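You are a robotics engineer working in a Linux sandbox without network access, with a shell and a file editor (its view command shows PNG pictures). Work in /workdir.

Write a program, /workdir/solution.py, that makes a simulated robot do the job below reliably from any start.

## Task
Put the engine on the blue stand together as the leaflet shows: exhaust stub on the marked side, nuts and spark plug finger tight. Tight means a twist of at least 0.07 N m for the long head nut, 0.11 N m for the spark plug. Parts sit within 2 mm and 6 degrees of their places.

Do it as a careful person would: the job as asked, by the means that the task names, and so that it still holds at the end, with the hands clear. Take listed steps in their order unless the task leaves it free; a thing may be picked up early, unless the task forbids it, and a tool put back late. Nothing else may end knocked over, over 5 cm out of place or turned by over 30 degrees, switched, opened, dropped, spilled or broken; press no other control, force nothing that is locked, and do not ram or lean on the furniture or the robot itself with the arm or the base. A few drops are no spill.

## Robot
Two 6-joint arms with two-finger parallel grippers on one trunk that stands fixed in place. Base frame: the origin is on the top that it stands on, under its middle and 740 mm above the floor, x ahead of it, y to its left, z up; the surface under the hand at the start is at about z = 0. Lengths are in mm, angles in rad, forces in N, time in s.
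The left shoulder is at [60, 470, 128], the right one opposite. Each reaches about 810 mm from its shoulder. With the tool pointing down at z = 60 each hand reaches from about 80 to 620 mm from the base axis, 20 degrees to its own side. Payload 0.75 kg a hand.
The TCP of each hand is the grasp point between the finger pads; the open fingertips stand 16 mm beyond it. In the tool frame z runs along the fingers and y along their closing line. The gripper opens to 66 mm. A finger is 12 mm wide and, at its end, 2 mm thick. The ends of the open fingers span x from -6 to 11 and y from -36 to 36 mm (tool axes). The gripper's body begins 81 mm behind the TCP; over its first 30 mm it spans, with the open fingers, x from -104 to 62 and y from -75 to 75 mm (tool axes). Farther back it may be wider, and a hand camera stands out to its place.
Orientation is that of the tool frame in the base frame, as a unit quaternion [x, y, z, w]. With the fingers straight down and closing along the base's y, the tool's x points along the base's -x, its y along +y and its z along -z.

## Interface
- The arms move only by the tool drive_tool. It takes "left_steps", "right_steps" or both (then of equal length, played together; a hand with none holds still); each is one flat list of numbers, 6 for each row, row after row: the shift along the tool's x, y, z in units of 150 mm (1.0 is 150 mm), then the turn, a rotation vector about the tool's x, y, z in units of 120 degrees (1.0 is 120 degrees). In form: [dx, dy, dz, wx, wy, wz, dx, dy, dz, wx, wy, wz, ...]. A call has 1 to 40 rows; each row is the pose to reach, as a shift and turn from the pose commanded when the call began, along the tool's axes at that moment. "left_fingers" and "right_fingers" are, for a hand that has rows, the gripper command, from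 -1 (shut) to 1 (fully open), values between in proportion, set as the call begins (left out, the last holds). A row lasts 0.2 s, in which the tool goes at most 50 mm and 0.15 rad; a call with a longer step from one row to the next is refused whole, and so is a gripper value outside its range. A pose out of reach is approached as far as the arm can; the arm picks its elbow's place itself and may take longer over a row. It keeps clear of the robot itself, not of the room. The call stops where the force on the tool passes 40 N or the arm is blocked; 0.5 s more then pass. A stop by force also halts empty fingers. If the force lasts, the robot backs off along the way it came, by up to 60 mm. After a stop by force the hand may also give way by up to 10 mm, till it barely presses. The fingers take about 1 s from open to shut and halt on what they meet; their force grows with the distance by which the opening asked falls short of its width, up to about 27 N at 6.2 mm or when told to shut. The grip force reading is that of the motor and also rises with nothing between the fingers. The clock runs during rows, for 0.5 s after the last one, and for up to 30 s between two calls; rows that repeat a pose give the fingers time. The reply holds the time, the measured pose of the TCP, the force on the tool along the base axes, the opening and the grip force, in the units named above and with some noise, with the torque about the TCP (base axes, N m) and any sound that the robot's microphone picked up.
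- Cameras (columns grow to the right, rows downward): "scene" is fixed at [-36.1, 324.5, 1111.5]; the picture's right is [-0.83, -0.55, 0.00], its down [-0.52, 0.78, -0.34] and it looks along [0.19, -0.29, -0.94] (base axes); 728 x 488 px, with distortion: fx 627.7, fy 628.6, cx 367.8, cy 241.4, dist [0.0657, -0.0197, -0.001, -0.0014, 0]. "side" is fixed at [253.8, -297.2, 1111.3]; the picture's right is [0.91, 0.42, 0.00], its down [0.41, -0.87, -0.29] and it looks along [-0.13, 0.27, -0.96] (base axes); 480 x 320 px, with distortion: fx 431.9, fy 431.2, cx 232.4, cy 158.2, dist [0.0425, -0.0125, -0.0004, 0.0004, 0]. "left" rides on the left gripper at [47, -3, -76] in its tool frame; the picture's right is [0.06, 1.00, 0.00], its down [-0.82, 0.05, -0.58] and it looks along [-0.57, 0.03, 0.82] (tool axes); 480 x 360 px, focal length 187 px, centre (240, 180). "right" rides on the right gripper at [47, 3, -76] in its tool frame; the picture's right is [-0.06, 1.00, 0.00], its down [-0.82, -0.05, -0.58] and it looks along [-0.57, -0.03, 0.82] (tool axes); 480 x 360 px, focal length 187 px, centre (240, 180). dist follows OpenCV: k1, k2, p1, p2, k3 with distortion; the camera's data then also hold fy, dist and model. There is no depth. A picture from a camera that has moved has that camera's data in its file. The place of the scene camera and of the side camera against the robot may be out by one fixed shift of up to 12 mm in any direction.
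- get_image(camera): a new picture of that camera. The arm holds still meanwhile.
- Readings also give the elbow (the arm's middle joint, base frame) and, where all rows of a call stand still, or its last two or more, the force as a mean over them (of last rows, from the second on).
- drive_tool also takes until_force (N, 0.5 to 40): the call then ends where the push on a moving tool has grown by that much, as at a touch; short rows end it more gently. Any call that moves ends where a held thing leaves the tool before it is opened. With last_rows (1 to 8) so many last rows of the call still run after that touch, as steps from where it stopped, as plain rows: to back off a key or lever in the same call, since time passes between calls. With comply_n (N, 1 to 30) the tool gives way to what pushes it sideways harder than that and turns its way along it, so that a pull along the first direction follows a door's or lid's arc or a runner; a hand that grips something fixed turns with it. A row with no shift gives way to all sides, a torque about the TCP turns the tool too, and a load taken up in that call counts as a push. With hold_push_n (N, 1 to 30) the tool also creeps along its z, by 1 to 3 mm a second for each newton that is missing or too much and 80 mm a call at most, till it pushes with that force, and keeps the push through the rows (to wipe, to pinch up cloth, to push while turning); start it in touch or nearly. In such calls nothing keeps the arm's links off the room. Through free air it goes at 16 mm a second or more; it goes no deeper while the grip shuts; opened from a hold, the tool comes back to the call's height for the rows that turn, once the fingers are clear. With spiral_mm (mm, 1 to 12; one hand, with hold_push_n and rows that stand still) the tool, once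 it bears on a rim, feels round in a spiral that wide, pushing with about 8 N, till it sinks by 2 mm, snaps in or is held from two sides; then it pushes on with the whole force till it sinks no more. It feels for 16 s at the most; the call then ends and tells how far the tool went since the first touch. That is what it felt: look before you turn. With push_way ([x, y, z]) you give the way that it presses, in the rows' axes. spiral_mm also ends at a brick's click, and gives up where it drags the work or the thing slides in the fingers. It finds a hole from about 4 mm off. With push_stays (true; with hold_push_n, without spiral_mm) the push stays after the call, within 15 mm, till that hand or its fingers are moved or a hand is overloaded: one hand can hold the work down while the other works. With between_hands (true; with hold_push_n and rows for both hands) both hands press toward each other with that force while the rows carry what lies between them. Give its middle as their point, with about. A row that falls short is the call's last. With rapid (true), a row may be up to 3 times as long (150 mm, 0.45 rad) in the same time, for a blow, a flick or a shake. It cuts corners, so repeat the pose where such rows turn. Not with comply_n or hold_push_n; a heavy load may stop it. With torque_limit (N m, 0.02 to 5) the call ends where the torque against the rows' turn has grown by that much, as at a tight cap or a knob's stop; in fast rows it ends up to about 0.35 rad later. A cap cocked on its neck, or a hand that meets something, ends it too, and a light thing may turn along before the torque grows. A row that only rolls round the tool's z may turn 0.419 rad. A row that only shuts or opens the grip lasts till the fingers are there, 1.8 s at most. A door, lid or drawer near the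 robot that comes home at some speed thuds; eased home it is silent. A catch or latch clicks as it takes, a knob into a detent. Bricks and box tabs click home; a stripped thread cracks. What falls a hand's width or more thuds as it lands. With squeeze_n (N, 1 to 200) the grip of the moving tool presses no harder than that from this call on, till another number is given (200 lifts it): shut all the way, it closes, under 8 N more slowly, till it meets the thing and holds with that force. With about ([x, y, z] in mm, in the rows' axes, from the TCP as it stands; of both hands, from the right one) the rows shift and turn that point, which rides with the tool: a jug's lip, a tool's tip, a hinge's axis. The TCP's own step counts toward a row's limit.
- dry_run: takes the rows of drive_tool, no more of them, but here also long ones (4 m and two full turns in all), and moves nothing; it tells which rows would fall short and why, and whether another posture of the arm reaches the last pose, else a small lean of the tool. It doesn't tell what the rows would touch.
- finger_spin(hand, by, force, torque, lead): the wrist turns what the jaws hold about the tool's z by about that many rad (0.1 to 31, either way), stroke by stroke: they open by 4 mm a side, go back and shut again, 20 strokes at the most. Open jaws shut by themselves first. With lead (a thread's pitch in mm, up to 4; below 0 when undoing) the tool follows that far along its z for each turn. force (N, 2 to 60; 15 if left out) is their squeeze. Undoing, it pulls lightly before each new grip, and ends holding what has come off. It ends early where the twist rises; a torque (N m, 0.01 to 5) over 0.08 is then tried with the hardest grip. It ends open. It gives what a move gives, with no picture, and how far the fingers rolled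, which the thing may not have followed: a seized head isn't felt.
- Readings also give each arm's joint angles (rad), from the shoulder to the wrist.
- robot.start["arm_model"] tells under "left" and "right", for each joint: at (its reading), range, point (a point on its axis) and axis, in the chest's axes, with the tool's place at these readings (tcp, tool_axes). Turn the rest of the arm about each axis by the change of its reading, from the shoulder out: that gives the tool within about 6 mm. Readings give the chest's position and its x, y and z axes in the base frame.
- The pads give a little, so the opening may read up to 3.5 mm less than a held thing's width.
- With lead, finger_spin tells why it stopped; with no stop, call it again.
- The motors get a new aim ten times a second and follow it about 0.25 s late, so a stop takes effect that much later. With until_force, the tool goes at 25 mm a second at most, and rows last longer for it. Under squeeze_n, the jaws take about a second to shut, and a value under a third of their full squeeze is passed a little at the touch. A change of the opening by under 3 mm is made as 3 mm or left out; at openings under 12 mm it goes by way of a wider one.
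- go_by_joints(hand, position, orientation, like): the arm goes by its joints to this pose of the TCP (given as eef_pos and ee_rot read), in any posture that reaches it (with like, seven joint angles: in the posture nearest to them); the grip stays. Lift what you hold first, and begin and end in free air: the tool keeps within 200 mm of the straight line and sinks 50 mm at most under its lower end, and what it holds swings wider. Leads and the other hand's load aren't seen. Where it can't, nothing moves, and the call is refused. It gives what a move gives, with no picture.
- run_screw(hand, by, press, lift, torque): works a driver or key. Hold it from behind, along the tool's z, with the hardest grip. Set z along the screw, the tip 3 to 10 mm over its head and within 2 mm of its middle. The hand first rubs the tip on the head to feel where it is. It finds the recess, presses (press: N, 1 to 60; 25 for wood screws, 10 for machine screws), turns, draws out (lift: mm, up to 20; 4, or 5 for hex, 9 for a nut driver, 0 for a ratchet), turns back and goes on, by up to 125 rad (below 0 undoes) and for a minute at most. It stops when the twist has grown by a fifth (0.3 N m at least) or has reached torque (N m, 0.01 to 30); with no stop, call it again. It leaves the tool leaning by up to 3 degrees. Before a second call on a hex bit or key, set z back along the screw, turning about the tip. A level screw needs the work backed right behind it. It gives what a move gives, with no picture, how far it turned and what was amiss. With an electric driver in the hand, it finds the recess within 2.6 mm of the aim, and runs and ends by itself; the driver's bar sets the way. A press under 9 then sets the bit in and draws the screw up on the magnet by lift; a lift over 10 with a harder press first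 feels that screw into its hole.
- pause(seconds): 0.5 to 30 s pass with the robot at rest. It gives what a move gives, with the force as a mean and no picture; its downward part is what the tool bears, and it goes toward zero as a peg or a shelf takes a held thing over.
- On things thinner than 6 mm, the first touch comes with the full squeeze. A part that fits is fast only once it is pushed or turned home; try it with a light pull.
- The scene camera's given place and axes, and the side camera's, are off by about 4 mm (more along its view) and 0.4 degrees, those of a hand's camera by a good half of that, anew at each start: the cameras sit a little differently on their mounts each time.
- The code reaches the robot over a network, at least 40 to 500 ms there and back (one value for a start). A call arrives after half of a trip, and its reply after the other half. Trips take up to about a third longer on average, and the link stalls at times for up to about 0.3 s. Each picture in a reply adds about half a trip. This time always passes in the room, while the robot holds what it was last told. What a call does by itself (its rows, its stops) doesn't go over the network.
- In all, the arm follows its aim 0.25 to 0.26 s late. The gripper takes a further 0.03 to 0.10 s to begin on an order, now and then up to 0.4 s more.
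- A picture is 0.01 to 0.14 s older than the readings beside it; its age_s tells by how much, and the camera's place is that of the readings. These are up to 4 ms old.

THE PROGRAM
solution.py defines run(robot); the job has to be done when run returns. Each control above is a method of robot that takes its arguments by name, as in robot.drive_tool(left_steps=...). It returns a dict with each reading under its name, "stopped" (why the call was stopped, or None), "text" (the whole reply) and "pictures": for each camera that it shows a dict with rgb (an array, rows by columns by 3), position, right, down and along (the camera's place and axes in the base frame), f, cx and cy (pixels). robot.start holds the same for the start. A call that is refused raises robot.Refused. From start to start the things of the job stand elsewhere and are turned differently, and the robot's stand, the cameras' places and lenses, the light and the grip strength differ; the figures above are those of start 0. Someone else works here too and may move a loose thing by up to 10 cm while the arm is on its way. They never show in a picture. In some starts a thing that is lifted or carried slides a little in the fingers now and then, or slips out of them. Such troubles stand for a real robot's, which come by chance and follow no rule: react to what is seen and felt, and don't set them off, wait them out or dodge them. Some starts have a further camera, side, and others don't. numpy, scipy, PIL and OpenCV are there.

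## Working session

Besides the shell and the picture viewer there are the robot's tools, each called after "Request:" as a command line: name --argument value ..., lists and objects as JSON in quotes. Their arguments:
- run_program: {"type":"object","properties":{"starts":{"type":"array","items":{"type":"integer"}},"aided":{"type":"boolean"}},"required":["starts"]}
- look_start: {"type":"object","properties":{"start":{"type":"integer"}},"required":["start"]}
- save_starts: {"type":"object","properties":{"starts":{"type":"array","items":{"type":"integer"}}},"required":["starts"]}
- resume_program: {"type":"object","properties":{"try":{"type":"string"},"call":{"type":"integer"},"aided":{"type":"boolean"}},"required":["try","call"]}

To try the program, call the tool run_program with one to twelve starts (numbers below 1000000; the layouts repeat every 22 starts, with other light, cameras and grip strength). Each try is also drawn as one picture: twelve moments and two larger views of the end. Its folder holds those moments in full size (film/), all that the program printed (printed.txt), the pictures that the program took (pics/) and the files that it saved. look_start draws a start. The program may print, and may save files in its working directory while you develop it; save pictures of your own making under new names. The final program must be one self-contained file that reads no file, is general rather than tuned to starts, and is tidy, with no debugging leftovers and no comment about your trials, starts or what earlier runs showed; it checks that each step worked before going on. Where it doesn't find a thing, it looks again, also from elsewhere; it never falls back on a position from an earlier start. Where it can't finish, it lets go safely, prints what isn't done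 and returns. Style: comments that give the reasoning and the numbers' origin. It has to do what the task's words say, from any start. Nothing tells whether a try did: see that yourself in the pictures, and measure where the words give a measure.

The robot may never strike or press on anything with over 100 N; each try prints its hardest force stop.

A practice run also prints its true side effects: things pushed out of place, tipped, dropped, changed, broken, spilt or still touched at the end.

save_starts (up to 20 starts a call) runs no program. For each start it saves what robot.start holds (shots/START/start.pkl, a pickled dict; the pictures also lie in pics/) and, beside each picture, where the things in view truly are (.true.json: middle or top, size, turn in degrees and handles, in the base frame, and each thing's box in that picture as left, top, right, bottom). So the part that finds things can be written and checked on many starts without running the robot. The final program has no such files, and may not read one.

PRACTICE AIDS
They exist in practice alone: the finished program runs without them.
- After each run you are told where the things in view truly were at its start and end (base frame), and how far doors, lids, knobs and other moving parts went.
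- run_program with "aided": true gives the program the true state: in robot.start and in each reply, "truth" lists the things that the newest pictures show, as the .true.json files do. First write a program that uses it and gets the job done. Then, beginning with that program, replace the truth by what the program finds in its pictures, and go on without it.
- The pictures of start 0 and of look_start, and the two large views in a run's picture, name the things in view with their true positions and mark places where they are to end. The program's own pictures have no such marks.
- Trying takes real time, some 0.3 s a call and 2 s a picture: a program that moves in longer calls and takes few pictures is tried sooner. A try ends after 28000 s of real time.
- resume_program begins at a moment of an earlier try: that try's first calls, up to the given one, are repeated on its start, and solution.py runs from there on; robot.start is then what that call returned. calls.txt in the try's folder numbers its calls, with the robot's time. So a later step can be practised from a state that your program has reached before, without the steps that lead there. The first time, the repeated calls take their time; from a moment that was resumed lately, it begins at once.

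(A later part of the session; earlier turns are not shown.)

```bash
cd /workdir; grep -n "== mark\|== trouble\|Could not\|^plan\|^stance" runs/026_start2/printed.txt | cut -c1-150 | sed -n 24,60p; awk '/== mark screw nut 13/{c++} c==1' runs/026_start2/printed.txt | cut -c1-250 | grep -v "see s \|see . crank\|see . cyl" | tail -60
```

```text
698:plan washer 4 right drop 7.3 merit 3.02 tilt -20
749:== mark fit washer 9 call 345 t 702.7 real 1746 cpu 208 13:19:19
750:plan washer 5 right drop 3.3 merit 3.48 tilt 15
807:== mark fit nut 10 call 371 t 749.7 real 1849 cpu 216 13:21:02
808:plan nut 6 right drop 5.3 merit 3.29 tilt -25
864:== mark fit nut 11 call 397 t 800.2 real 1904 cpu 224 13:21:57
865:plan nut 7 right drop 5.3 merit 3.62 tilt 10
915:== mark fit nut 12 call 423 t 852.7 real 1974 cpu 233 13:23:06
916:plan nut 8 right drop 5.3 merit 3.25 tilt -25
991:== mark fit nut 13 call 457 t 918.0 real 2066 cpu 244 13:24:39
992:plan nut 9 right drop 5.3 merit 3.63 tilt -15
1053:== mark screw nut 10 call 484 t 969.4 real 2146 cpu 252 13:25:59
1054:stance left 0 -170 170
1189:== mark screw nut 11 call 560 t 1105.7 real 2342 cpu 261 13:29:15
1190:stance left 6 -170 170
1321:== mark screw nut 12 call 636 t 1240.8 real 2550 cpu 268 13:32:43
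1322:stance left 2 -170 170
1447:== mark screw nut 13 call 709 t 1374.9 real 2741 cpu 276 13:35:54
1448:stance left 4 -170 170
1600:Could not tighten a nut: the nut is not where it was.
1601:== trouble Lost('the nut is not where it was') call 799   File "solution.py", line 1653, in tighten
1612:== mark fit nut 13 call 803 t 1549.4 real 3062 cpu 288 13:41:15
1613:Could not put on a nut: no hand reaches both the nut and its place.
1614:== trouble Trouble('no hand reaches both the nut and its place') call 803   File "solution.py", line 1771, in work
1623:== mark fit nut 13 call 806 t 1551.7 real 3065 cpu 288 13:41:18
1624:Could not put on a nut: no hand reaches both the nut and its place.
1625:== trouble Trouble('no hand reaches both the nut and its place') call 806   File "solution.py", line 1771, in work
1634:== mark fit nut 13 call 809 t 1553.7 real 3069 cpu 288 13:41:22
1635:Could not put on a nut: no hand reaches both the nut and its place.
1636:== trouble Trouble('no hand reaches both the nut and its place') call 809   File "solution.py", line 1771, in work
   #792 see l head 0.78 moved [ 0.06 -0.04 -0.17 -0.    0.02 -0.02]
   #792 see l nut 9 0.65 moved [-0.02 -0.02 -0.03 -0.02 -0.01  0.49]
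   #793 t1527 l fingers 0.0 -> 0.0 force 16.2 moved [8.7 0.7 0.1]
   stroke 330 twist -0.10 width 0.0 False
   #795 t1537 l fingers 20.0 -> 19.7 force 0.1 moved [4.  2.6 0.3]
   #797 see l head 0.74 moved [ 0.03  0.18 -0.4  -0.02  0.03 -0.06]
   #797 see l nut 9 0.52 moved [-0.    0.01  0.21 -0.22  0.01 -3.13]
   centre [-17.78 -14.23  -0.74] askew -2.7 height -1.09
   #798 t1544 l n6 by [20.86  8.48  0.06] miss [24.24  8.12 -2.36] dq [-2.14  0.75 -0.75 -2.    0.54 -3.96] F [ 0.3 -3.9  1.7]
   #799 see l head 0.21 moved [0. 0. 0. 0. 0. 0.]
   #799 see l nut 9 0.30 moved [0. 0. 0. 0. 0. 0.]
   #799 see l nut 9 0.39 moved [0. 0. 0. 0. 0. 0.]
Could not tighten a nut: the nut is not where it was.
== trouble Lost('the nut is not where it was') call 799   File "solution.py", line 1653, in tighten
    self.centre(pad=3.5)
    ~~~~~~~~~~~^^^^^^^^^
  File "solution.py", line 1636, in centre
    self.look(0)
    ~~~~~~~~~^^^
  File "solution.py", line 1622, in look
    raise Lost(self.name)

   #802 t1548 l fingers 28.0 -> 28.1 force 0.1 moved [21.3  7.  -1.4]
   #803 t1549 l n4 by [-0.24 -0.2  30.  ] miss [41.84 11.   -6.6 ] dq [-3.87  2.92 -3.66 -2.5   0.77 -4.49] F [-3.4  5.9 -3.7]
== mark fit nut 13 call 803 t 1549.4 real 3062 cpu 288 13:41:15
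Could not put on a nut: no hand reaches both the nut and its place.
== trouble Trouble('no hand reaches both the nut and its place') call 803   File "solution.py", line 1771, in work
    action(what)
    ~~~~~~^^^^^^
  File "solution.py", line 1905, in g
    return f(self, what)
  File "solution.py", line 1730, in fit
    raise Trouble(f'no hand reaches both the {seat.kind} and its place')

   #806 t1552 l fingers 36.1 -> 35.9 force 0.1 moved [0.4 0.3 0.3]
== mark fit nut 13 call 806 t 1551.7 real 3065 cpu 288 13:41:18
Could not put on a nut: no hand reaches both the nut and its place.
== trouble Trouble('no hand reaches both the nut and its place') call 806   File "solution.py", line 1771, in work
    action(what)
    ~~~~~~^^^^^^
  File "solution.py", line 1905, in g
    return f(self, what)
  File "solution.py", line 1730, in fit
    raise Trouble(f'no hand reaches both the {seat.kind} and its place')

   #809 t1554 l fingers 43.9 -> 44.0 force 0.1 moved [ 0.5 -1.4 -1.1]
== mark fit nut 13 call 809 t 1553.7 real 3069 cpu 288 13:41:22
Could not put on a nut: no hand reaches both the nut and its place.
== trouble Trouble('no hand reaches both the nut and its place') call 809   File "solution.py", line 1771, in work
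    action(what)
    ~~~~~~^^^^^^
  File "solution.py", line 1905, in g
    return f(self, what)
  File "solution.py", line 1730, in fit
    raise Trouble(f'no hand reaches both the {seat.kind} and its place')

   #812 t1556 l fingers 52.0 -> 52.1 force 0.1 moved [-0.8  0.8 -0.2]
   #813 t1560 l n15 by [-16.  444.3 102.9] miss [38.1  6.9  8.1] dq [-0.17  6.63 -7.97 -1.87 -0.29 -0.94] F [ 3.  -0.5  3.1]
Not done: put on a nut; tighten a nut; put on a plug; tighten a plug.
calls 813 robot s 1559.9 real s 3076 cpu 288 rss 223
```

```bash
cd /workdir; sed -n 1447,1590p runs/026_start2/printed.txt | cut -c1-250 | grep -v "see s \|see . crank\|see . cyl\|see . head"; sed -n 1300,1321p runs/026_start2/printed.txt | cut -c1-250
```

```text
== mark screw nut 13 call 709 t 1374.9 real 2741 cpu 276 13:35:54
stance left 4 -170 170
   #710 t1377 l fingers 20.0 -> 20.8 force 0.1 moved [-0.1 -0.2 -0.1]
   #711 t1378 l n3 by [ 39.05 -48.25   6.14] miss [ 6.95  3.05 -0.74] dq [-0.7   0.18 -0.18 -0.46  0.34 -0.25] F [-2.5  5.3 -2.8]
   #712 see l nut 9 0.80 moved [-0.21 -0.16  0.    0.26 -0.33  0.08]
   #714 t1382 l n4 by [ -7.24  -0.54 -11.24] miss [ 1.54  0.64 -1.46] dq [-0.14  0.05  0.21 -0.14 -0.04 -0.12] F [ 3.  -6.7  3.4]
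   #715 see l nut 9 0.86 moved [-0.12 -0.09  0.15  0.27 -0.15 -0.42]
   #716 t1385 l n6 by [ -1.38  -0.65 -20.51] miss [-0.82  1.25 -0.09] dq [ 0.08 -0.21  0.36 -0.11  0.08  0.16] F [ 2.3 -7.6  2.3]
   #717 see l nut 9 0.86 moved [-0.06 -0.01  0.31  0.03 -0.09 -0.28]
   centre [ 0.8  -1.41 -0.16] askew 0.3 height 5.41
   #718 t1388 l fingers 0.0 -> 10.5 force 21.9 moved [ 1.9 -0.6 -0.1]
   stroke 302 twist -0.02 width 10.5 False
   #720 t1393 l fingers 20.0 -> 20.5 force 0.1 moved [-0.6  2.4  0.1]
   #722 see l nut 9 0.84 moved [-0.05  0.05  0.19 -0.11 -0.06  0.09]
   centre [ 1.61 -1.53  1.04] askew -0.6 height 4.75
   #723 t1399 l fingers 0.0 -> 10.5 force 22.5 moved [ 1.9 -0.5  0.3]
   stroke 299 twist -0.09 width 10.5 False
   #725 t1404 l fingers 20.0 -> 20.5 force 0.0 moved [-0.7  2.   0.1]
   #727 see l nut 9 0.83 moved [ 0.02  0.06  0.08 -0.06  0.06 -0.03]
   centre [ 1.42 -0.89 -0.45] askew -0.5 height 4.01
   #728 t1410 l fingers 0.0 -> 10.5 force 21.7 moved [ 1.1 -0.1  0.1]
   stroke 300 twist -0.04 width 10.5 False
   #730 t1415 l fingers 20.0 -> 20.5 force 0.0 moved [-0.4  0.9  0.1]
   #732 see l nut 9 0.86 moved [ 0.03  0.17  0.39 -0.1   0.08  0.68]
   centre [ 1.05 -1.19 -1.54] askew -1.4 height 3.44
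   #733 t1421 l fingers 0.0 -> 10.5 force 22.1 moved [ 1.   0.1 -0.1]
   stroke 300 twist -0.04 width 10.5 False
   #735 t1426 l fingers 20.0 -> 20.5 force 0.0 moved [0.4 0.2 0.1]
   #737 see l nut 9 0.87 moved [-0.08 -0.05 -0.07  0.09 -0.15 -0.69]
   centre [ 1.56 -1.04 -1.79] askew 0.2 height 2.55
   #738 t1432 l fingers 0.0 -> 10.5 force 21.8 moved [1.3 0.2 0.2]
   stroke 301 twist -0.06 width 10.3 False
   #740 t1437 l fingers 20.0 -> 20.2 force 0.0 moved [0.4 0.2 0. ]
   #742 see l nut 9 0.89 moved [-0.04 -0.03  0.07  0.13 -0.02  1.03]
   centre [ 0.75 -0.45 -1.71] askew -1.8 height 1.79
   #743 t1442 l fingers 0.0 -> 10.5 force 21.8 moved [ 1.2  0.1 -0.2]
   stroke 299 twist -0.07 width 10.3 False
   #745 t1447 l fingers 20.0 -> 20.2 force 0.0 moved [0.2 0.5 0.1]
   #747 see l nut 9 0.90 moved [ 0.    0.    0.11 -0.08  0.03 -1.21]
   centre [ 1.38  0.02 -2.56] askew 0.6 height 1.04
   #748 t1453 l n1 by [-0.48 -0.74  2.37] miss [1.08 0.74 0.53] dq [-0.2   0.02 -0.15  0.14  0.21 -0.06] F [ 1.2 -3.9  0.6]
   #749 see l nut 9 0.88 moved [-0.02 -0.01 -0.    0.06 -0.07 -0.05]
   centre [1.29 0.66 0.62] askew 0.3 height 1.05
   #750 t1456 l fingers 0.0 -> 10.5 force 22.1 moved [-0.4 -0.   0.1]
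   stroke 300 twist -0.05 width 10.5 False
   #752 t1464 l fingers 20.0 -> 20.5 force 0.0 moved [ 0.3  0.1 -0. ]
   #754 see l nut 9 0.89 moved [-0.01  0.03 -0.05 -0.04  0.09  0.53]
   centre [0.17 0.52 1.61] askew -1.3 height 0.20
   #755 t1470 l fingers 0.0 -> 10.5 force 21.9 moved [0.  0.1 0. ]
   #756 drive_tool: {'torque_limit': 0.11000000000000001} stopped in row 20 (left hand): the held thing left the tool; the commanded pose is now the measured one | 
   stroke 197 twist -0.05 width 0.0 True
   #757 t1478 l fingers 20.0 -> 20.0 force 0.1 moved [ 0.5 -0.1 -0. ]
   #758 see l nut 9 0.85 moved [ 0.02  0.05 -0.35 -0.22 -0.2  -3.7 ]
   #760 see l nut 9 0.76 moved [ 0.01  0.04  0.05 -0.01 -0.    0.31]
   centre [ -4.23 -20.88   4.65] askew -4.0 height -0.59
   #761 t1485 l n6 by [19.57  5.88 -5.33] miss [-19.47  -6.48   5.33] dq [ 2.04 -0.4  -0.36  0.82  0.03 -0.34] F [-7.8 -6.5  1. ]
   #762 see l nut 9 0.75 moved [-0.    0.01  0.03 -0.02  0.02  0.45]
   centre [ -3.89 -20.81   4.75] askew -0.8 height -0.56
   #763 t1488 l n6 by [19.45  6.5  -5.37] miss [-19.25  -6.5    5.27] dq [ 2.05 -0.92  0.53  0.74 -0.86 -0.21] F [-9.7 -5.9  9.2]
   #764 see l nut 9 0.82 moved [-0.04 -0.01  0.03  0.    0.   -0.28]
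   centre [ -3.76 -20.48   4.63] askew 0.1 height -0.52
   #765 t1492 l n6 by [19.19  6.39 -5.19] miss [-19.19  -6.29   5.19] dq [ 2.07 -0.44 -0.26  0.63 -0.04 -0.14] F [-11.5   0.4   6.3]
   #766 see l nut 9 0.81 moved [ 0.01  0.02  0.03 -0.    0.    0.06]
   #767 drive_tool: {} None | left hand out of reach, approached as far as the arm can: row 1 (row 1: joint 6 at its end (1 is at the shoulder); short by 0.0 mm and 0.087 rad)
   #772 t1500 l fingers 0.0 -> 0.0 force 17.4 moved [ 9.   3.6 -0.5]
   tighten idle 0.087 [-0.04 -0.09 -0.02 -0.03 -0.04 -0.07 -0.05 -0.04 -0.03 -0.06 -0.04 -0.05] 0.0
   #785 t1515 l fingers 20.0 -> 16.2 force 0.1 moved [-8.   3.4  0.1]
   #786 see l nut 9 0.71 moved [0.08 0.03 0.16 0.02 0.1  5.35]
   twist -0.046 height -0.34
   centre [  1.52 -21.01   2.91] askew -26.8 height -0.34
   #787 t1519 l n8 by [18.17 -9.32 -2.96] miss [-20.07   3.52   3.46] dq [ 1.72 -0.68  0.39  0.9   2.17 -5.12] F [-17.2  13.8   6.9]
   #788 see l nut 9 0.65 moved [-0.   -0.   -0.01 -0.08 -0.1   0.89]
   centre [  3.16 -20.76   2.98] askew -6.3 height -0.36
   #789 t1522 l n6 by [19.98 -3.65 -3.29] miss [-19.78   2.75   2.99] dq [ 1.77  0.1  -0.83  0.75  3.14 -4.31] F [-22.2  15.9  11.7]
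   #790 see l left 0.58 moved [0. 0. 0. 0. 0. 0.]
   #790 see l nut 9 0.63 moved [-0.02 -0.02 -0.01 -0.01 -0.12  0.57]
   centre [  3.33 -20.22   2.69] askew -4.9 height -0.35
   #791 t1525 l n6 by [19.62 -2.91 -3.09] miss [-19.82   2.41   2.99] dq [ 1.9  -0.32 -0.11  0.46  2.36 -4.18] F [-20.2   8.8   6.6]
   #792 see l nut 9 0.65 moved [-0.02 -0.02 -0.03 -0.02 -0.01  0.49]
   #793 t1527 l fingers 0.0 -> 0.0 force 16.2 moved [8.7 0.7 0.1]
   stroke 330 twist -0.10 width 0.0 False
   #795 t1537 l fingers 20.0 -> 19.7 force 0.1 moved [4.  2.6 0.3]
   centre [-0.8  -0.72 -2.21] askew -0.2 height -0.05
   #618 t1218 l n1 by [1.27 0.25 2.07] miss [ 0.43  0.45 -2.37] dq [-0.08 -0.12  0.65  0.05 -0.44 -0.07] F [-1.1  3.6 -1.4]
   #619 see l crankcase 0.70 moved [-0.09 -0.11  0.05 -0.03  0.02 -0.01]
   #619 see l cylinder 0.79 moved [ 0.  0.  0. -0. -0.  0.]
   #619 see l head 0.78 moved [ 0.05  0.05 -0.07 -0.    0.   -0.02]
   #619 see l nut 7 0.86 moved [ 0.01 -0.06  0.1   0.03  0.13  0.02]
   centre [ 1.01 -0.05 -2.37] askew 0.2 height 0.04
   #620 t1220 l n1 by [-0.47 -0.62  2.47] miss [ 0.77 -0.38 -0.67] dq [-0.06  0.58 -0.82 -0.03  0.72 -0.01] F [-1.3  5.1 -2.2]
   #621 see l crankcase 0.68 moved [-0.05  0.22 -0.05  0.04  0.01  0.  ]
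   #621 see l cylinder 0.65 moved [-0.07  0.01  0.05  0.    0.   -0.  ]
   #621 see l head 0.79 moved [ 0.02 -0.02  0.04 -0.   -0.01 -0.01]
   #621 see l nut 7 0.88 moved [-0.03 -0.06  0.07  0.07 -0.    0.05]
   #627 t1228 l fingers 0.0 -> 10.3 force 21.7 moved [-0.9  0.4 -0.1]
   tighten idle 0.060 [0.07 0.08 0.12 0.15 0.1  0.13] 10.5
   #634 t1237 l fingers 20.0 -> 20.5 force 0.1 moved [ 0.2 -0.5  0.1]
   #635 see l crankcase 0.85 moved [-0.14  0.12 -0.03  0.03  0.02 -0.01]
   #635 see l cylinder 0.94 moved [-0.1   0.01  0.15  0.   -0.   -0.01]
   #635 see l head 0.76 moved [-0.02  0.08  0.07 -0.   -0.01 -0.02]
   #635 see l nut 7 0.87 moved [-0.08 -0.02  0.15  0.03 -0.08 -0.23]
   twist 0.126 height 0.20
   #636 t1241 l n10 by [-2.35 -1.08 37.34] miss [ 0.75  0.18 -0.84] dq [-0.06 -0.31  0.7  -0.08 -0.56 -0.2 ] F [-1.5  5.5 -2.9]
== mark screw nut 12 call 636 t 1240.8 real 2550 cpu 268 13:32:43
```

```bash
cd /workdir; for d in 026_start2 026_start3 026_start4 026_start12 025_start14; do echo == $d; grep "^stance\|stroke\|tighten idle\|   twist\|drive_tool.*torque" runs/$d/printed.txt | cut -c1-170 | awk '/stroke/{printf "%s/%s/%s%s ", $2,$4,$6,($7=="True"?"!":""); next} {print ""; print}' | grep -v '^$'; done
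```

```text
== 026_start2
stance left 0 -170 170
327/-0.04/10.3 302/-0.05/10.3 300/-0.05/10.3 300/-0.05/10.3 300/-0.05/10.3 300/-0.05/10.3 301/-0.07/10.3 
   #538 drive_tool: {'torque_limit': 0.11000000000000001} stopped in row 6 (left hand): the torque grew by the amount asked; the commanded pose is now the measured one | 
51/0.05/10.5! 
   tighten idle 0.024 [0.05 0.1  0.12 0.15 0.17] 10.5
   twist 0.134 height -0.21
stance left 6 -170 170
305/-0.01/10.8 299/-0.00/10.8 300/-0.06/10.8 301/-0.07/10.8 298/-0.05/10.8 299/-0.06/10.8 299/-0.01/10.8 
   #611 drive_tool: {'torque_limit': 0.11000000000000001} stopped in row 8 (left hand): the torque grew by the amount asked; the commanded pose is now the measured one | 
72/0.03/11.1! 
   tighten idle 0.060 [0.07 0.08 0.12 0.15 0.1  0.13] 10.5
   twist 0.126 height 0.20
stance left 2 -170 170
288/-0.04/10.3 300/-0.05/10.3 301/-0.05/10.3 299/-0.06/10.3 301/-0.08/10.3 300/-0.03/10.3 301/-0.06/10.3 
   #685 drive_tool: {'torque_limit': 0.11000000000000001} stopped in row 22 (left hand): the held thing left the tool; the commanded pose is now the measured one | 
209/0.05/0.0! 
   tighten idle 0.031 [0.04 0.13 0.15 0.15 0.13] 10.8
   twist 0.140 height -0.08
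stance left 4 -170 170
302/-0.02/10.5 299/-0.09/10.5 300/-0.04/10.5 300/-0.04/10.5 301/-0.06/10.3 299/-0.07/10.3 300/-0.05/10.5 
   #756 drive_tool: {'torque_limit': 0.11000000000000001} stopped in row 20 (left hand): the held thing left the tool; the commanded pose is now the measured one | 
197/-0.05/0.0! 
   tighten idle 0.087 [-0.04 -0.09 -0.02 -0.03 -0.04 -0.07 -0.05 -0.04 -0.03 -0.06 -0.04 -0.05] 0.0
   twist -0.046 height -0.34
330/-0.10/0.0 
== 026_start3
stance left 0 -170 170
329/-0.07/10.2 300/-0.02/10.2 301/-0.08/10.2 301/-0.05/10.2 301/-0.09/10.2 300/-0.02/10.2 300/-0.05/10.2 
   #462 drive_tool: {'torque_limit': 0.11000000000000001} stopped in row 7 (left hand): the torque grew by the amount asked; the commanded pose is now the measured one | 
60/0.10/10.2! 
   tighten idle 0.018 [0.04 0.08 0.15 0.14 0.21] 10.2
   twist 0.147 height -1.01
stance left 0 -170 170
308/-0.04/10.2 299/-0.03/10.2 302/-0.05/10.2 299/-0.03/10.2 302/-0.02/10.2 298/-0.08/10.2 301/-0.01/10.2 
   #531 drive_tool: {'torque_limit': 0.11000000000000001} stopped in row 9 (left hand): the torque grew by the amount asked; the commanded pose is now the measured one | 
82/0.12/10.2! 
   tighten idle 0.053 [0.11 0.1  0.16 0.18] 10.2
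   twist 0.137 height -1.15
stance left 0 -170 170
292/-0.07/10.2 300/-0.05/10.2 301/-0.06/10.2 300/-0.05/10.2 301/-0.07/10.2 300/-0.02/10.2 301/-0.05/10.2 
   #599 drive_tool: {'torque_limit': 0.11000000000000001} stopped in row 11 (left hand): the torque grew by the amount asked; the commanded pose is now the measured one |
94/0.05/10.2! 
   tighten idle 0.025 [0.02 0.06 0.13 0.21 0.16] 10.2
   twist 0.142 height -0.95
stance left 4 -170 170
331/-0.02/10.2 300/-0.06/10.5 301/-0.04/10.2 299/-0.06/10.2 301/0.02/10.2 299/-0.06/10.2 300/-0.10/10.2 
   #678 drive_tool: {'torque_limit': 0.11000000000000001} stopped in row 6 (left hand): the torque grew by the amount asked; the commanded pose is now the measured one | 
46/0.07/10.5! 
   tighten idle 0.032 [0.08 0.1  0.14 0.19] 10.5
   twist 0.127 height -1.24
stance left 0 -170 170
300/-0.06/19.7 301/-0.11/19.7 301/-0.07/19.7 300/-0.06/19.7 301/-0.08/19.7 
   #767 drive_tool: {'torque_limit': 0.15} stopped in row 15 (left hand): the torque grew by the amount asked; the commanded pose is now the measured one | 
299/0.05/19.7! 
   tighten idle 0.019 [0.36 0.44 0.57 0.47] 20.7
   twist 0.460 height 0.55
== 026_start4
stance left 0 -170 170
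329/-0.06/9.9 300/-0.05/9.9 302/-0.10/9.9 299/-0.07/9.9 301/-0.06/10.1 299/-0.05/10.1 301/-0.10/10.1 
   #452 drive_tool: {'torque_limit': 0.11000000000000001} stopped in row 6 (left hand): the torque grew by the amount asked; the commanded pose is now the measured one | 
49/0.11/9.9! 
   tighten idle 0.039 [0.07 0.13 0.14 0.15] 10.1
   twist 0.124 height -0.81
stance left 6 -170 170
308/-0.08/9.9 300/-0.03/10.8 299/-0.00/10.6 300/-0.07/10.8 299/-0.07/10.8 299/-0.00/10.8 299/-0.02/10.8 298/-0.03/10.8 
   #527 drive_tool: {'torque_limit': 0.11000000000000001} stopped in row 8 (left hand): the torque grew by the amount asked; the commanded pose is now the measured one | 
69/0.12/10.6! 
   tighten idle 0.061 [0.06 0.06 0.11 0.13 0.18] 10.1
   twist 0.122 height -0.67
stance left 2 -170 170
290/-0.07/10.1 299/-0.06/10.1 301/-0.05/10.1 301/-0.05/10.1 299/-0.07/10.1 303/-0.05/10.1 298/-0.05/10.1 
   #598 drive_tool: {'torque_limit': 0.11000000000000001} stopped in row 12 (left hand): the torque grew by the amount asked; the commanded pose is now the measured one |
109/0.15/10.1! 
   tighten idle 0.047 [0.08 0.11 0.16 0.16] 10.3
   twist 0.128 height -0.84
stance left 4 -170 170
332/-0.07/10.1 300/-0.08/10.1 299/-0.07/10.1 305/-0.06/10.1 299/-0.05/10.1 300/-0.06/10.1 299/-0.03/10.1 
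   #674 drive_tool: {'torque_limit': 0.11000000000000001} stopped in row 6 (left hand): the torque grew by the amount asked; the commanded pose is now the measured one | 
44/0.20/10.6! 
   tighten idle 0.047 [0.08 0.07 0.17 0.16] 10.1
   twist 0.123 height -0.73
stance left 0 -170 170
334/-0.02/19.6 299/-0.06/19.8 300/-0.06/19.8 301/-0.06/19.6 299/-0.10/19.6 
   #763 drive_tool: {'torque_limit': 0.15} stopped in row 28 (left hand): the torque grew by the amount asked; the commanded pose is now the measured one | hardest press 
264/0.24/19.6! 
   tighten idle 0.053 [0.18 0.23 0.44 0.65] 20.0
   twist 0.372 height 0.32
== 026_start12
stance left 0 -170 170
334/-0.10/10.1 300/0.00/10.1 300/-0.07/10.1 300/-0.07/10.1 300/-0.03/10.1 300/-0.05/10.1 300/-0.07/10.1 
   #483 drive_tool: {'torque_limit': 0.11000000000000001} stopped in row 7 (left hand): the torque grew by the amount asked; the commanded pose is now the measured one | 
61/0.17/10.1! 
   tighten idle 0.045 [0.03 0.13 0.09 0.18 0.16] 10.1
   twist 0.141 height -0.36
stance left 6 -170 170
309/-0.04/10.5 299/-0.06/10.5 299/-0.06/10.5 299/-0.06/10.5 299/-0.06/10.9 298/-0.05/10.5 298/-0.05/10.9 
   #560 drive_tool: {'torque_limit': 0.11000000000000001} stopped in row 9 (left hand): the torque grew by the amount asked; the commanded pose is now the measured one | 
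78/0.13/10.9! 
   tighten idle 0.045 [0.11 0.14 0.17 0.17] 10.1
   twist 0.148 height -0.00
stance left 2 -170 170
293/-0.07/10.1 299/-0.04/10.1 300/-0.07/10.1 299/-0.09/10.1 302/-0.09/10.1 299/-0.06/10.1 301/-0.04/10.1 
   #628 drive_tool: {'torque_limit': 0.11000000000000001} stopped in row 9 (left hand): the torque grew by the amount asked; the commanded pose is now the measured one | 
84/0.17/10.1! 
   tighten idle 0.055 [0.05 0.07 0.14 0.15 0.15] 10.1
   twist 0.129 height -0.28
stance left 4 -170 170
== 025_start14
stance right 0 -170 170
326/-0.04/10.3 299/-0.02/10.3 301/-0.06/10.1 300/-0.04/10.3 300/-0.04/10.3 300/-0.08/10.3 300/-0.09/10.1 
   #541 drive_tool: {'torque_limit': 0.11000000000000001} stopped in row 6 (right hand): the torque grew by the amount asked; the commanded pose is now the measured one |
47/0.15/10.3! 
   tighten idle 0.043 [0.08 0.11 0.16 0.11 0.14] 10.5
   twist 0.130 height 0.25
stance right 0 -170 170
322/-0.02/10.1 299/-0.08/10.3 300/-0.04/10.3 299/-0.07/10.3 300/-0.06/10.3 301/-0.05/10.3 300/-0.04/10.3 300/-0.05/10.3 
   #625 drive_tool: {'torque_limit': 0.11000000000000001} stopped in row 11 (right hand): the torque grew by the amount asked; the commanded pose is now the measured one 
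96/0.10/10.3! 
   tighten idle 0.044 [0.07 0.15 0.12 0.14] 10.5
   twist 0.120 height -0.40
stance right 2 -170 170
335/-0.04/10.3 300/-0.04/10.3 300/-0.07/10.3 299/-0.09/10.3 300/-0.09/10.3 300/-0.07/10.3 299/-0.06/10.3 
   #695 drive_tool: {'torque_limit': 0.11000000000000001} stopped in row 5 (right hand): the torque grew by the amount asked; the commanded pose is now the measured one |
42/0.05/10.3! 
   tighten idle 0.045 [0.06 0.12 0.09 0.17 0.11] 10.5
   twist 0.125 height -0.06
stance right 0 -170 170
312/-0.01/10.3 300/-0.06/10.3 301/-0.06/10.3 298/-0.06/10.3 302/-0.04/10.1 299/-0.07/10.3 301/-0.03/10.1 
   #764 drive_tool: {'torque_limit': 0.11000000000000001} stopped in row 8 (right hand): the torque grew by the amount asked; the commanded pose is now the measured one |
67/0.09/10.3! 
   tighten idle 0.024 [0.08 0.18 0.13 0.15] 10.3
   twist 0.139 height -0.10
stance right 0 -170 170
297/-0.07/19.7 300/-0.05/19.7 300/-0.10/19.7 301/-0.08/19.7 299/-0.06/19.7 
   #845 drive_tool: {'torque_limit': 0.15} stopped in row 15 (right hand): the torque grew by the amount asked; the commanded pose is now the measured one | 
301/-0.07/19.7! 
   tighten idle 0.042 [0.21 0.21 0.18 0.42] 19.7
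   twist 0.257 height 1.63
   #871 drive_tool: {'torque_limit': 0.15} stopped in row 2 (right hand): the torque grew by the amount asked; the commanded pose is now the measured one | 
3/0.22/19.9! 
   tighten idle 0.035 [0.21 0.35 0.46 0.4 ] 20.6
   twist 0.358 height 1.88
   #899 drive_tool: {'torque_limit': 0.15} stopped in row 2 (right hand): the torque grew by the amount asked; the commanded pose is now the measured one | 
3/0.26/19.9! 
   tighten idle 0.052 [0.23 0.42 0.54 0.54] 20.4
   twist 0.431 height 1.94
   #921 drive_tool: {'torque_limit': 0.15} stopped in row 2 (right hand): the torque grew by the amount asked; the commanded pose is now the measured one | 
4/0.28/18.9! 
   tighten idle 0.052 [0.14 0.16 0.29 0.29] 20.2
   twist 0.222 height 1.99
   #945 drive_tool: {'torque_limit': 0.15} stopped in row 2 (right hand): the torque grew by the amount asked; the commanded pose is now the measured one | 
4/0.15/20.4! 
   tighten idle 0.039 [0.22 0.19 0.23 0.38] 19.9
   twist 0.256 height 2.08
   #971 drive_tool: {'torque_limit': 0.15} stopped in row 2 (right hand): the torque grew by the amount asked; the commanded pose is now the measured one | 
4/0.15/19.9! 
   tighten idle 0.053 [0.27 0.43 0.52 0.41] 20.4
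   twist 0.405 height 1.91
   #993 drive_tool: {'torque_limit': 0.15} stopped in row 2 (right hand): the torque grew by the amount asked; the commanded pose is now the measured one | 
4/0.28/19.3! 
   tighten idle 0.038 [0.34 0.49 0.52 0.44] 20.4
   twist 0.449 height 1.94
   #1015 drive_tool: {'torque_limit': 0.15} stopped in row 2 (right hand): the torque grew by the amount asked; the commanded pose is now the measured one | 
5/0.33/17.8! 
   tighten idle 0.033 [0.22 0.35 0.53 0.54] 20.2
   twist 0.411 height 2.00
   #1037 drive_tool: {'torque_limit': 0.15} stopped in row 2 (right hand): the torque grew by the amount asked; the commanded pose is now the measured one | 
4/0.20/19.9! 
   tighten idle 0.057 [0.38 0.46 0.52 0.42] 20.6
   twist 0.445 height 1.92
   #1061 drive_tool: {'torque_limit': 0.15} stopped in row 2 (right hand): the torque grew by the amount asked; the commanded pose is now the measured one | 
3/0.21/19.7! 
   tighten idle 0.026 [0.19 0.34 0.4  0.44] 20.4
   twist 0.344 height 1.94
   #1087 drive_tool: {'torque_limit': 0.15} stopped in row 2 (right hand): the torque grew by the amount asked; the commanded pose is now the measured one | 
3/0.29/19.3! 
   tighten idle 0.041 [0.35 0.51 0.55 0.45] 20.6
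   twist 0.464 height 2.02
   #1113 drive_tool: {'torque_limit': 0.15} stopped in row 2 (right hand): the torque grew by the amount asked; the commanded pose is now the measured one | 
2/0.24/19.9! 
   tighten idle 0.064 [0.26 0.43 0.53 0.4 ] 20.4
   twist 0.406 height 1.94
   #1135 drive_tool: {'torque_limit': 0.15} stopped in row 2 (right hand): the torque grew by the amount asked; the commanded pose is now the measured one | 
3/0.23/19.9! 
   tighten idle 0.055 [0.24 0.37 0.44 0.4 ] 20.6
   twist 0.363 height 2.11
   #1159 drive_tool: {'torque_limit': 0.15} stopped in row 2 (right hand): the torque grew by the amount asked; the commanded pose is now the measured one | 
2/0.22/19.9! 
   tighten idle 0.031 [0.31 0.47 0.51 0.44] 20.4
   twist 0.435 height 2.09
   #1181 drive_tool: {'torque_limit': 0.15} stopped in row 2 (right hand): the torque grew by the amount asked; the commanded pose is now the measured one | 
3/0.21/19.9! 
   tighten idle 0.066 [0.22 0.37 0.54 0.52] 20.4
   twist 0.411 height 2.09
   #1205 drive_tool: {'torque_limit': 0.15} stopped in row 2 (right hand): the torque grew by the amount asked; the commanded pose is now the measured one | 
4/0.28/19.3! 
   tighten idle 0.038 [0.25 0.37 0.5  0.53] 20.4
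   twist 0.413 height 1.98
   #1229 drive_tool: {'torque_limit': 0.15} stopped in row 2 (right hand): the torque grew by the amount asked; the commanded pose is now the measured one | 
3/0.24/19.9! 
   tighten idle 0.035 [0.48 0.62 0.47 0.44] 20.8
   twist 0.504 height 1.92
   #1251 drive_tool: {'torque_limit': 0.15} stopped in row 2 (right hand): the torque grew by the amount asked; the commanded pose is now the measured one | 
2/0.19/19.9! 
   tighten idle 0.031 [0.41 0.43 0.43 0.45] 20.8
   twist 0.429 height 1.92
   #1277 drive_tool: {'torque_limit': 0.15} stopped in row 2 (right hand): the torque grew by the amount asked; the commanded pose is now the measured one | 
2/0.16/19.9! 
   tighten idle 0.062 [0.17 0.44 0.56 0.5 ] 20.4
   twist 0.414 height 1.89
   #1301 drive_tool: {'torque_limit': 0.15} stopped in row 2 (right hand): the torque grew by the amount asked; the commanded pose is now the measured one | 
3/0.12/19.9! 
   tighten idle 0.026 [0.39 0.52 0.54 0.48] 20.6
   twist 0.483 height 1.91
   #1323 drive_tool: {'torque_limit': 0.15} stopped in row 2 (right hand): the torque grew by the amount asked; the commanded pose is now the measured one | 
2/0.20/19.9! 
   tighten idle 0.024 [0.34 0.52 0.55 0.47] 20.4
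   twist 0.471 height 1.83
   #1347 drive_tool: {'torque_limit': 0.15} stopped in row 2 (right hand): the torque grew by the amount asked; the commanded pose is now the measured one | 
3/0.21/19.9! 
   tighten idle 0.029 [0.38 0.54 0.54 0.47] 20.4
   twist 0.485 height 2.00
   #1371 drive_tool: {'torque_limit': 0.15} stopped in row 2 (right hand): the torque grew by the amount asked; the commanded pose is now the measured one | 
3/0.22/19.9! 
   tighten idle 0.041 [0.42 0.5  0.52 0.52] 20.4
   twist 0.492 height 1.98
   #1393 drive_tool: {'torque_limit': 0.15} stopped in row 2 (right hand): the torque grew by the amount asked; the commanded pose is now the measured one | 
4/0.22/19.9! 
   tighten idle 0.030 [0.22 0.25 0.41 0.51] 19.9
   twist 0.347 height 1.96
   #1415 drive_tool: {'torque_limit': 0.15} stopped in row 2 (right hand): the torque grew by the amount asked; the commanded pose is now the measured one | 
3/0.24/19.9! 
   tighten idle 0.048 [0.4  0.47 0.49 0.42] 20.8
   twist 0.447 height 2.07
stance right 0 -170 170
   #1451 drive_tool: {'torque_limit': 0.15} stopped in row 2 (right hand): the torque grew by the amount asked; the commanded pose is now the measured one | 
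4/0.27/18.9! 
   tighten idle 0.046 [0.16 0.24 0.36 0.53] 19.9
   twist 0.323 height 1.99
   #1475 drive_tool: {'torque_limit': 0.15} stopped in row 2 (right hand): the torque grew by the amount asked; the commanded pose is now the measured one | 
5/0.23/19.9! 
   tighten idle 0.029 [0.25 0.38 0.51 0.54] 20.4
   twist 0.417 height 1.94
   #1503 drive_tool: {'torque_limit': 0.15} stopped in row 2 (right hand): the torque grew by the amount asked; the commanded pose is now the measured one | 
2/0.20/19.9! 
   tighten idle 0.022 [0.32 0.51 0.5  0.45] 20.6
   twist 0.447 height 1.83
   #1527 drive_tool: {'torque_limit': 0.15} stopped in row 2 (right hand): the torque grew by the amount asked; the commanded pose is now the measured one | 
2/0.21/19.9! 
   tighten idle 0.018 [0.37 0.52 0.57 0.5 ] 20.6
   twist 0.490 height 1.81
   #1549 drive_tool: {'torque_limit': 0.15} stopped in row 2 (right hand): the torque grew by the amount asked; the commanded pose is now the measured one | 
3/0.14/19.9! 
   tighten idle 0.034 [0.24 0.36 0.51 0.51] 20.2
   twist 0.403 height 1.89
   #1573 drive_tool: {'torque_limit': 0.15} stopped in row 2 (right hand): the torque grew by the amount asked; the commanded pose is now the measured one | 
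3/0.17/19.9! 
   tighten idle 0.034 [0.24 0.46 0.51 0.45] 20.4
   twist 0.418 height 1.89
   #1597 drive_tool: {'torque_limit': 0.15} stopped in row 2 (right hand): the torque grew by the amount asked; the commanded pose is now the measured one | 
3/0.21/19.9! 
   tighten idle 0.047 [0.29 0.46 0.5  0.45] 20.6
   twist 0.422 height 1.68
   #1621 drive_tool: {'torque_limit': 0.15} stopped in row 2 (right hand): the torque grew by the amount asked; the commanded pose is now the measured one | 
2/0.19/19.9! 
   tighten idle 0.047 [0.21 0.39 0.53 0.49] 20.4
   twist 0.407 height 1.67
   #1647 drive_tool: {'torque_limit': 0.15} stopped in row 2 (right hand): the torque grew by the amount asked; the commanded pose is now the measured one | 
3/0.21/19.7! 
   tighten idle 0.036 [0.28 0.45 0.53 0.57] 20.4
   twist 0.458 height 1.78
   #1669 drive_tool: {'torque_limit': 0.15} stopped in row 2 (right hand): the torque grew by the amount asked; the commanded pose is now the measured one | 
3/0.18/19.9! 
   tighten idle 0.030 [0.21 0.46 0.61 0.47] 20.4
   twist 0.439 height 1.83
   #1691 drive_tool: {'torque_limit': 0.15} stopped in row 2 (right hand): the torque grew by the amount asked; the commanded pose is now the measured one | 
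4/0.29/19.3! 
   tighten idle 0.030 [0.21 0.4  0.58 0.44] 20.4
   twist 0.406 height 1.86
   #1711 drive_tool: {'torque_limit': 0.15} stopped in row 2 (right hand): the torque grew by the amount asked; the commanded pose is now the measured one | 
3/0.10/21.2! 
   tighten idle 0.070 [0.2  0.12 0.17 0.19 0.31] 19.7
   twist 0.198 height 1.85
   #1736 drive_tool: {'torque_limit': 0.15} stopped in row 2 (right hand): the torque grew by the amount asked; the commanded pose is now the measured one | 
4/0.17/20.6! 
   tighten idle 0.044 [0.17 0.23 0.19 0.32] 19.7
   twist 0.226 height 1.89
   #1760 drive_tool: {'torque_limit': 0.15} stopped in row 2 (right hand): the torque grew by the amount asked; the commanded pose is now the measured one | 
4/0.23/19.7! 
   tighten idle 0.040 [0.41 0.51 0.53 0.49] 20.6
   twist 0.485 height 1.72
   #1786 drive_tool: {'torque_limit': 0.15} stopped in row 2 (right hand): the torque grew by the amount asked; the commanded pose is now the measured one | 
4/0.17/20.2! 
   tighten idle 0.038 [0.22 0.31 0.53 0.62] 20.2
   twist 0.419 height 1.85
   #1808 drive_tool: {'torque_limit': 0.15} stopped in row 2 (right hand): the torque grew by the amount asked; the commanded pose is now the measured one | 
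5/0.21/19.7! 
   tighten idle 0.040 [0.43 0.54 0.4  0.43] 20.8
   twist 0.451 height 1.86
   #1832 drive_tool: {'torque_limit': 0.15} stopped in row 2 (right hand): the torque grew by the amount asked; the commanded pose is now the measured one | 
4/0.29/18.9! 
   tighten idle 0.040 [0.3  0.5  0.5  0.48] 20.4
   twist 0.446 height 1.74
   #1858 drive_tool: {'torque_limit': 0.15} stopped in row 2 (right hand): the torque grew by the amount asked; the commanded pose is now the measured one | 
5/0.18/19.7! 
   tighten idle 0.030 [0.48 0.53 0.44 0.51] 20.8
   twist 0.491 height 1.69
   #1880 drive_tool: {'torque_limit': 0.15} stopped in row 2 (right hand): the torque grew by the amount asked; the commanded pose is now the measured one | 
2/0.18/19.9! 
   tighten idle 0.057 [0.45 0.53 0.44 0.42] 20.6
   twist 0.459 height 1.70
   #1908 drive_tool: {'torque_limit': 0.15} stopped in row 2 (right hand): the torque grew by the amount asked; the commanded pose is now the measured one | 
2/0.20/19.9! 
   tighten idle 0.029 [0.34 0.46 0.52 0.41] 20.4
   twist 0.433 height 1.70
   #1930 drive_tool: {'torque_limit': 0.15} stopped in row 2 (right hand): the torque grew by the amount asked; the commanded pose is now the measured one | 
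3/0.17/19.9! 
   tighten idle 0.046 [0.33 0.37 0.36 0.34] 20.6
   twist 0.351 height 1.67
   #1956 drive_tool: {'torque_limit': 0.15} stopped in row 2 (right hand): the torque grew by the amount asked; the commanded pose is now the measured one | 
3/0.27/19.3! 
   tighten idle 0.029 [0.19 0.41 0.51 0.54] 20.4
   twist 0.412 height 1.72
   #1978 drive_tool: {'torque_limit': 0.15} stopped in row 2 (right hand): the torque grew by the amount asked; the commanded pose is now the measured one | 
4/0.27/19.3! 
   tighten idle 0.036 [0.27 0.48 0.54 0.42] 20.4
   twist 0.428 height 1.62
   #2002 drive_tool: {'torque_limit': 0.15} stopped in row 2 (right hand): the torque grew by the amount asked; the commanded pose is now the measured one | 
3/0.24/19.9! 
   tighten idle 0.052 [0.42 0.54 0.42 0.43] 20.6
   twist 0.453 height 1.73
   #2028 drive_tool: {'torque_limit': 0.15} stopped in row 2 (right hand): the torque grew by the amount asked; the commanded pose is now the measured one | 
3/0.22/19.7! 
   tighten idle 0.060 [0.33 0.41 0.47 0.45] 20.6
   twist 0.416 height 1.65
   #2052 drive_tool: {'torque_limit': 0.15} stopped in row 2 (right hand): the torque grew by the amount asked; the commanded pose is now the measured one | 
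2/0.19/19.9! 
   tighten idle 0.032 [0.39 0.49 0.51 0.44] 20.6
   twist 0.457 height 1.70
   #2078 drive_tool: {'torque_limit': 0.15} stopped in row 2 (right hand): the torque grew by the amount asked; the commanded pose is now the measured one | 
3/0.20/19.7! 
   tighten idle 0.027 [0.33 0.44 0.57 0.49] 20.4
   twist 0.458 height 1.81
   #2100 drive_tool: {'torque_limit': 0.15} stopped in row 2 (right hand): the torque grew by the amount asked; the commanded pose is now the measured one | 
4/0.30/19.3! 
   tighten idle 0.035 [0.3  0.45 0.52 0.34] 20.6
   twist 0.404 height 1.78
   #2124 drive_tool: {'torque_limit': 0.15} stopped in row 2 (right hand): the torque grew by the amount asked; the commanded pose is now the measured one | 
5/0.26/19.1! 
   tighten idle 0.033 [0.21 0.42 0.52 0.58] 20.4
   twist 0.430 height 1.75
   #2148 drive_tool: {'torque_limit': 0.15} stopped in row 2 (right hand): the torque grew by the amount asked; the commanded pose is now the measured one | 
3/0.23/19.3! 
   tighten idle 0.035 [0.21 0.29 0.44 0.56] 20.2
   twist 0.378 height 1.71
stance right 0 -170 170
   #2180 drive_tool: {'torque_limit': 0.15} stopped in row 2 (right hand): the torque grew by the amount asked; the commanded pose is now the measured one | 
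4/0.19/20.2! 
   tighten idle 0.034 [0.28 0.41 0.5  0.49] 20.4
   twist 0.421 height 1.85
   #2202 drive_tool: {'torque_limit': 0.15} stopped in row 2 (right hand): the torque grew by the amount asked; the commanded pose is now the measured one | 
2/0.16/20.2! 
   tighten idle 0.049 [0.09 0.06 0.07 0.06 0.01 0.09 0.12 0.14 0.08 0.15 0.14 0.13] 10.9
   twist 0.124 height 1.58
   #2236 drive_tool: {'torque_limit': 0.15} stopped in row 2 (right hand): the torque grew by the amount asked; the commanded pose is now the measured one | 
4/0.30/19.1! 
   tighten idle 0.020 [0.2  0.24 0.33 0.44] 20.2
   twist 0.302 height 1.60
   #2260 drive_tool: {'torque_limit': 0.15} stopped in row 2 (right hand): the torque grew by the amount asked; the commanded pose is now the measured one | 
4/0.30/19.1! 
   tighten idle 0.031 [0.24 0.41 0.5  0.44] 20.4
   twist 0.398 height 1.50
```

```bash
cd /workdir; grep -n "== mark\|== trouble\|Could not\|^plan\|^stance" runs/026_start12/printed.txt | cut -c1-150 | sed -n 24,60p;  L=$(grep -n "== trouble" runs/026_start12/printed.txt | head -1 | cut -d: -f1); sed -n $((L-22)),$((L+12))p runs/026_start12/printed.txt | cut -c1-220
```

```text
635:plan nut 7 right drop 5.3 merit 3.32 tilt 20
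689:== mark fit nut 11 call 344 t 628.9 real 1348 cpu 221 13:12:25
690:plan nut 8 right drop 5.3 merit 3.64 tilt 10
743:== mark fit nut 12 call 368 t 668.8 real 1408 cpu 231 13:13:25
744:plan nut 9 right drop 5.3 merit 3.27 tilt -25
804:== mark fit nut 13 call 396 t 719.4 real 1473 cpu 241 13:14:30
805:plan nut 6 right drop 5.3 merit 3.70 tilt 10
889:== mark screw nut 10 call 429 t 781.6 real 1553 cpu 255 13:15:50
890:stance left 0 -170 170
1025:== mark screw nut 11 call 505 t 911.5 real 1749 cpu 264 13:19:06
1026:stance left 6 -170 170
1158:== mark screw nut 12 call 579 t 1044.2 real 1918 cpu 271 13:21:55
1159:stance left 2 -170 170
1273:== mark screw nut 13 call 648 t 1157.9 real 2086 cpu 279 13:24:43
1274:stance left 4 -170 170
1288:Could not tighten a nut: the nut is not where it was.
1289:== trouble Lost('the nut is not where it was') call 654   File "solution.py", line 1740, in screw
1300:== mark fit nut 13 call 658 t 1168.9 real 2104 cpu 281 13:25:01
1301:Could not put on a nut: no hand reaches both the nut and its place.
1302:== trouble Trouble('no hand reaches both the nut and its place') call 658   File "solution.py", line 1771, in work
1311:== mark fit nut 13 call 661 t 1170.4 real 2108 cpu 281 13:25:05
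1312:Could not put on a nut: no hand reaches both the nut and its place.
1313:== trouble Trouble('no hand reaches both the nut and its place') call 661   File "solution.py", line 1771, in work
1323:== mark fit nut 13 call 665 t 1173.1 real 2113 cpu 281 13:25:10
1324:Could not put on a nut: no hand reaches both the nut and its place.
1325:== trouble Trouble('no hand reaches both the nut and its place') call 665   File "solution.py", line 1771, in work
   #647 see l crankcase 0.75 moved [-0.14 -0.47  0.21 -0.09  0.01 -0.03]
   #647 see l cylinder 0.00 moved [0. 0. 0. 0. 0. 0.]
   #647 see l head 0.72 moved [-0.32 -0.07  0.02 -0.01  0.03 -0.02]
   #647 see l nut 9 0.88 moved [-0.01 -0.02  0.05 -0.12 -0.06 -0.8 ]
   twist 0.129 height -0.28
   #648 t1158 l n10 by [-0.37 -1.88 36.72] miss [ 0.97 -1.92 -1.52] dq [-0.01  0.25 -0.09 -0.11 -0.37  0.14] F [-1.9  4.5 -1.8]
== mark screw nut 13 call 648 t 1157.9 real 2086 cpu 279 13:24:43
stance left 4 -170 170
   #649 t1160 l fingers 20.0 -> 20.3 force 0.1 moved [ 0.  -0.1  0.1]
   #650 t1161 l n4 by [ 45.97 -44.66   7.06] miss [ 1.73 -0.94  0.24] dq [-0.14  0.37 -0.69 -0.04  0.11  0.41] F [-2.6  6.6 -2.9]
   #651 see l crankcase 0.66 moved [ 0.03 -0.29  0.14 -0.06 -0.01 -0.03]
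   #651 see l cylinder 0.64 moved [-0.01 -0.01  0.02 -0.    0.    0.  ]
   #651 see l head 0.76 moved [-0.01 -0.37  0.07 -0.03  0.    0.02]
   #651 see l nut 6 0.40 moved [0. 0. 0. 0. 0. 0.]
   #651 see l nut 6 0.41 moved [-0.47  0.04  1.68  0.59 -0.49  3.56]
   #653 t1165 l n4 by [ -3.23   1.67 -11.69] miss [ 0.83 -1.77  0.49] dq [-0.02  0.09 -0.22 -0.02 -0.4   0.08] F [ 2.4 -6.8  2.8]
   #654 see l crankcase 0.62 moved [-0.14 -0.19  0.16 -0.05  0.01 -0.06]
   #654 see l cylinder 0.61 moved [-0.04  0.    0.02  0.    0.   -0.  ]
   #654 see l head 0.79 moved [-0.06  0.06 -0.05 -0.    0.01  0.02]
   #654 see l nut 6 0.32 moved [0. 0. 0. 0. 0. 0.]
   #654 see l nut 6 0.33 moved [0. 0. 0. 0. 0. 0.]
Could not tighten a nut: the nut is not where it was.
== trouble Lost('the nut is not where it was') call 654   File "solution.py", line 1740, in screw
    screwing.run()
    ~~~~~~~~~~~~^^
  File "solution.py", line 1675, in run
    self.look(0)
    ~~~~~~~~~^^^
  File "solution.py", line 1622, in look
    raise Lost(self.name)

   #657 t1168 l fingers 28.3 -> 28.5 force 0.1 moved [-1.  -0.2  0.2]
   #658 t1169 l n2 by [-0.04 -0.1  10.02] miss [ 0.24 -1.    0.38] dq [-0.    0.13 -0.3   0.03 -0.08 -0.05] F [-0.9  5.3 -3.2]
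== mark fit nut 13 call 658 t 1168.9 real 2104 cpu 281 13:25:01
Could not put on a nut: no hand reaches both the nut and its place.
```

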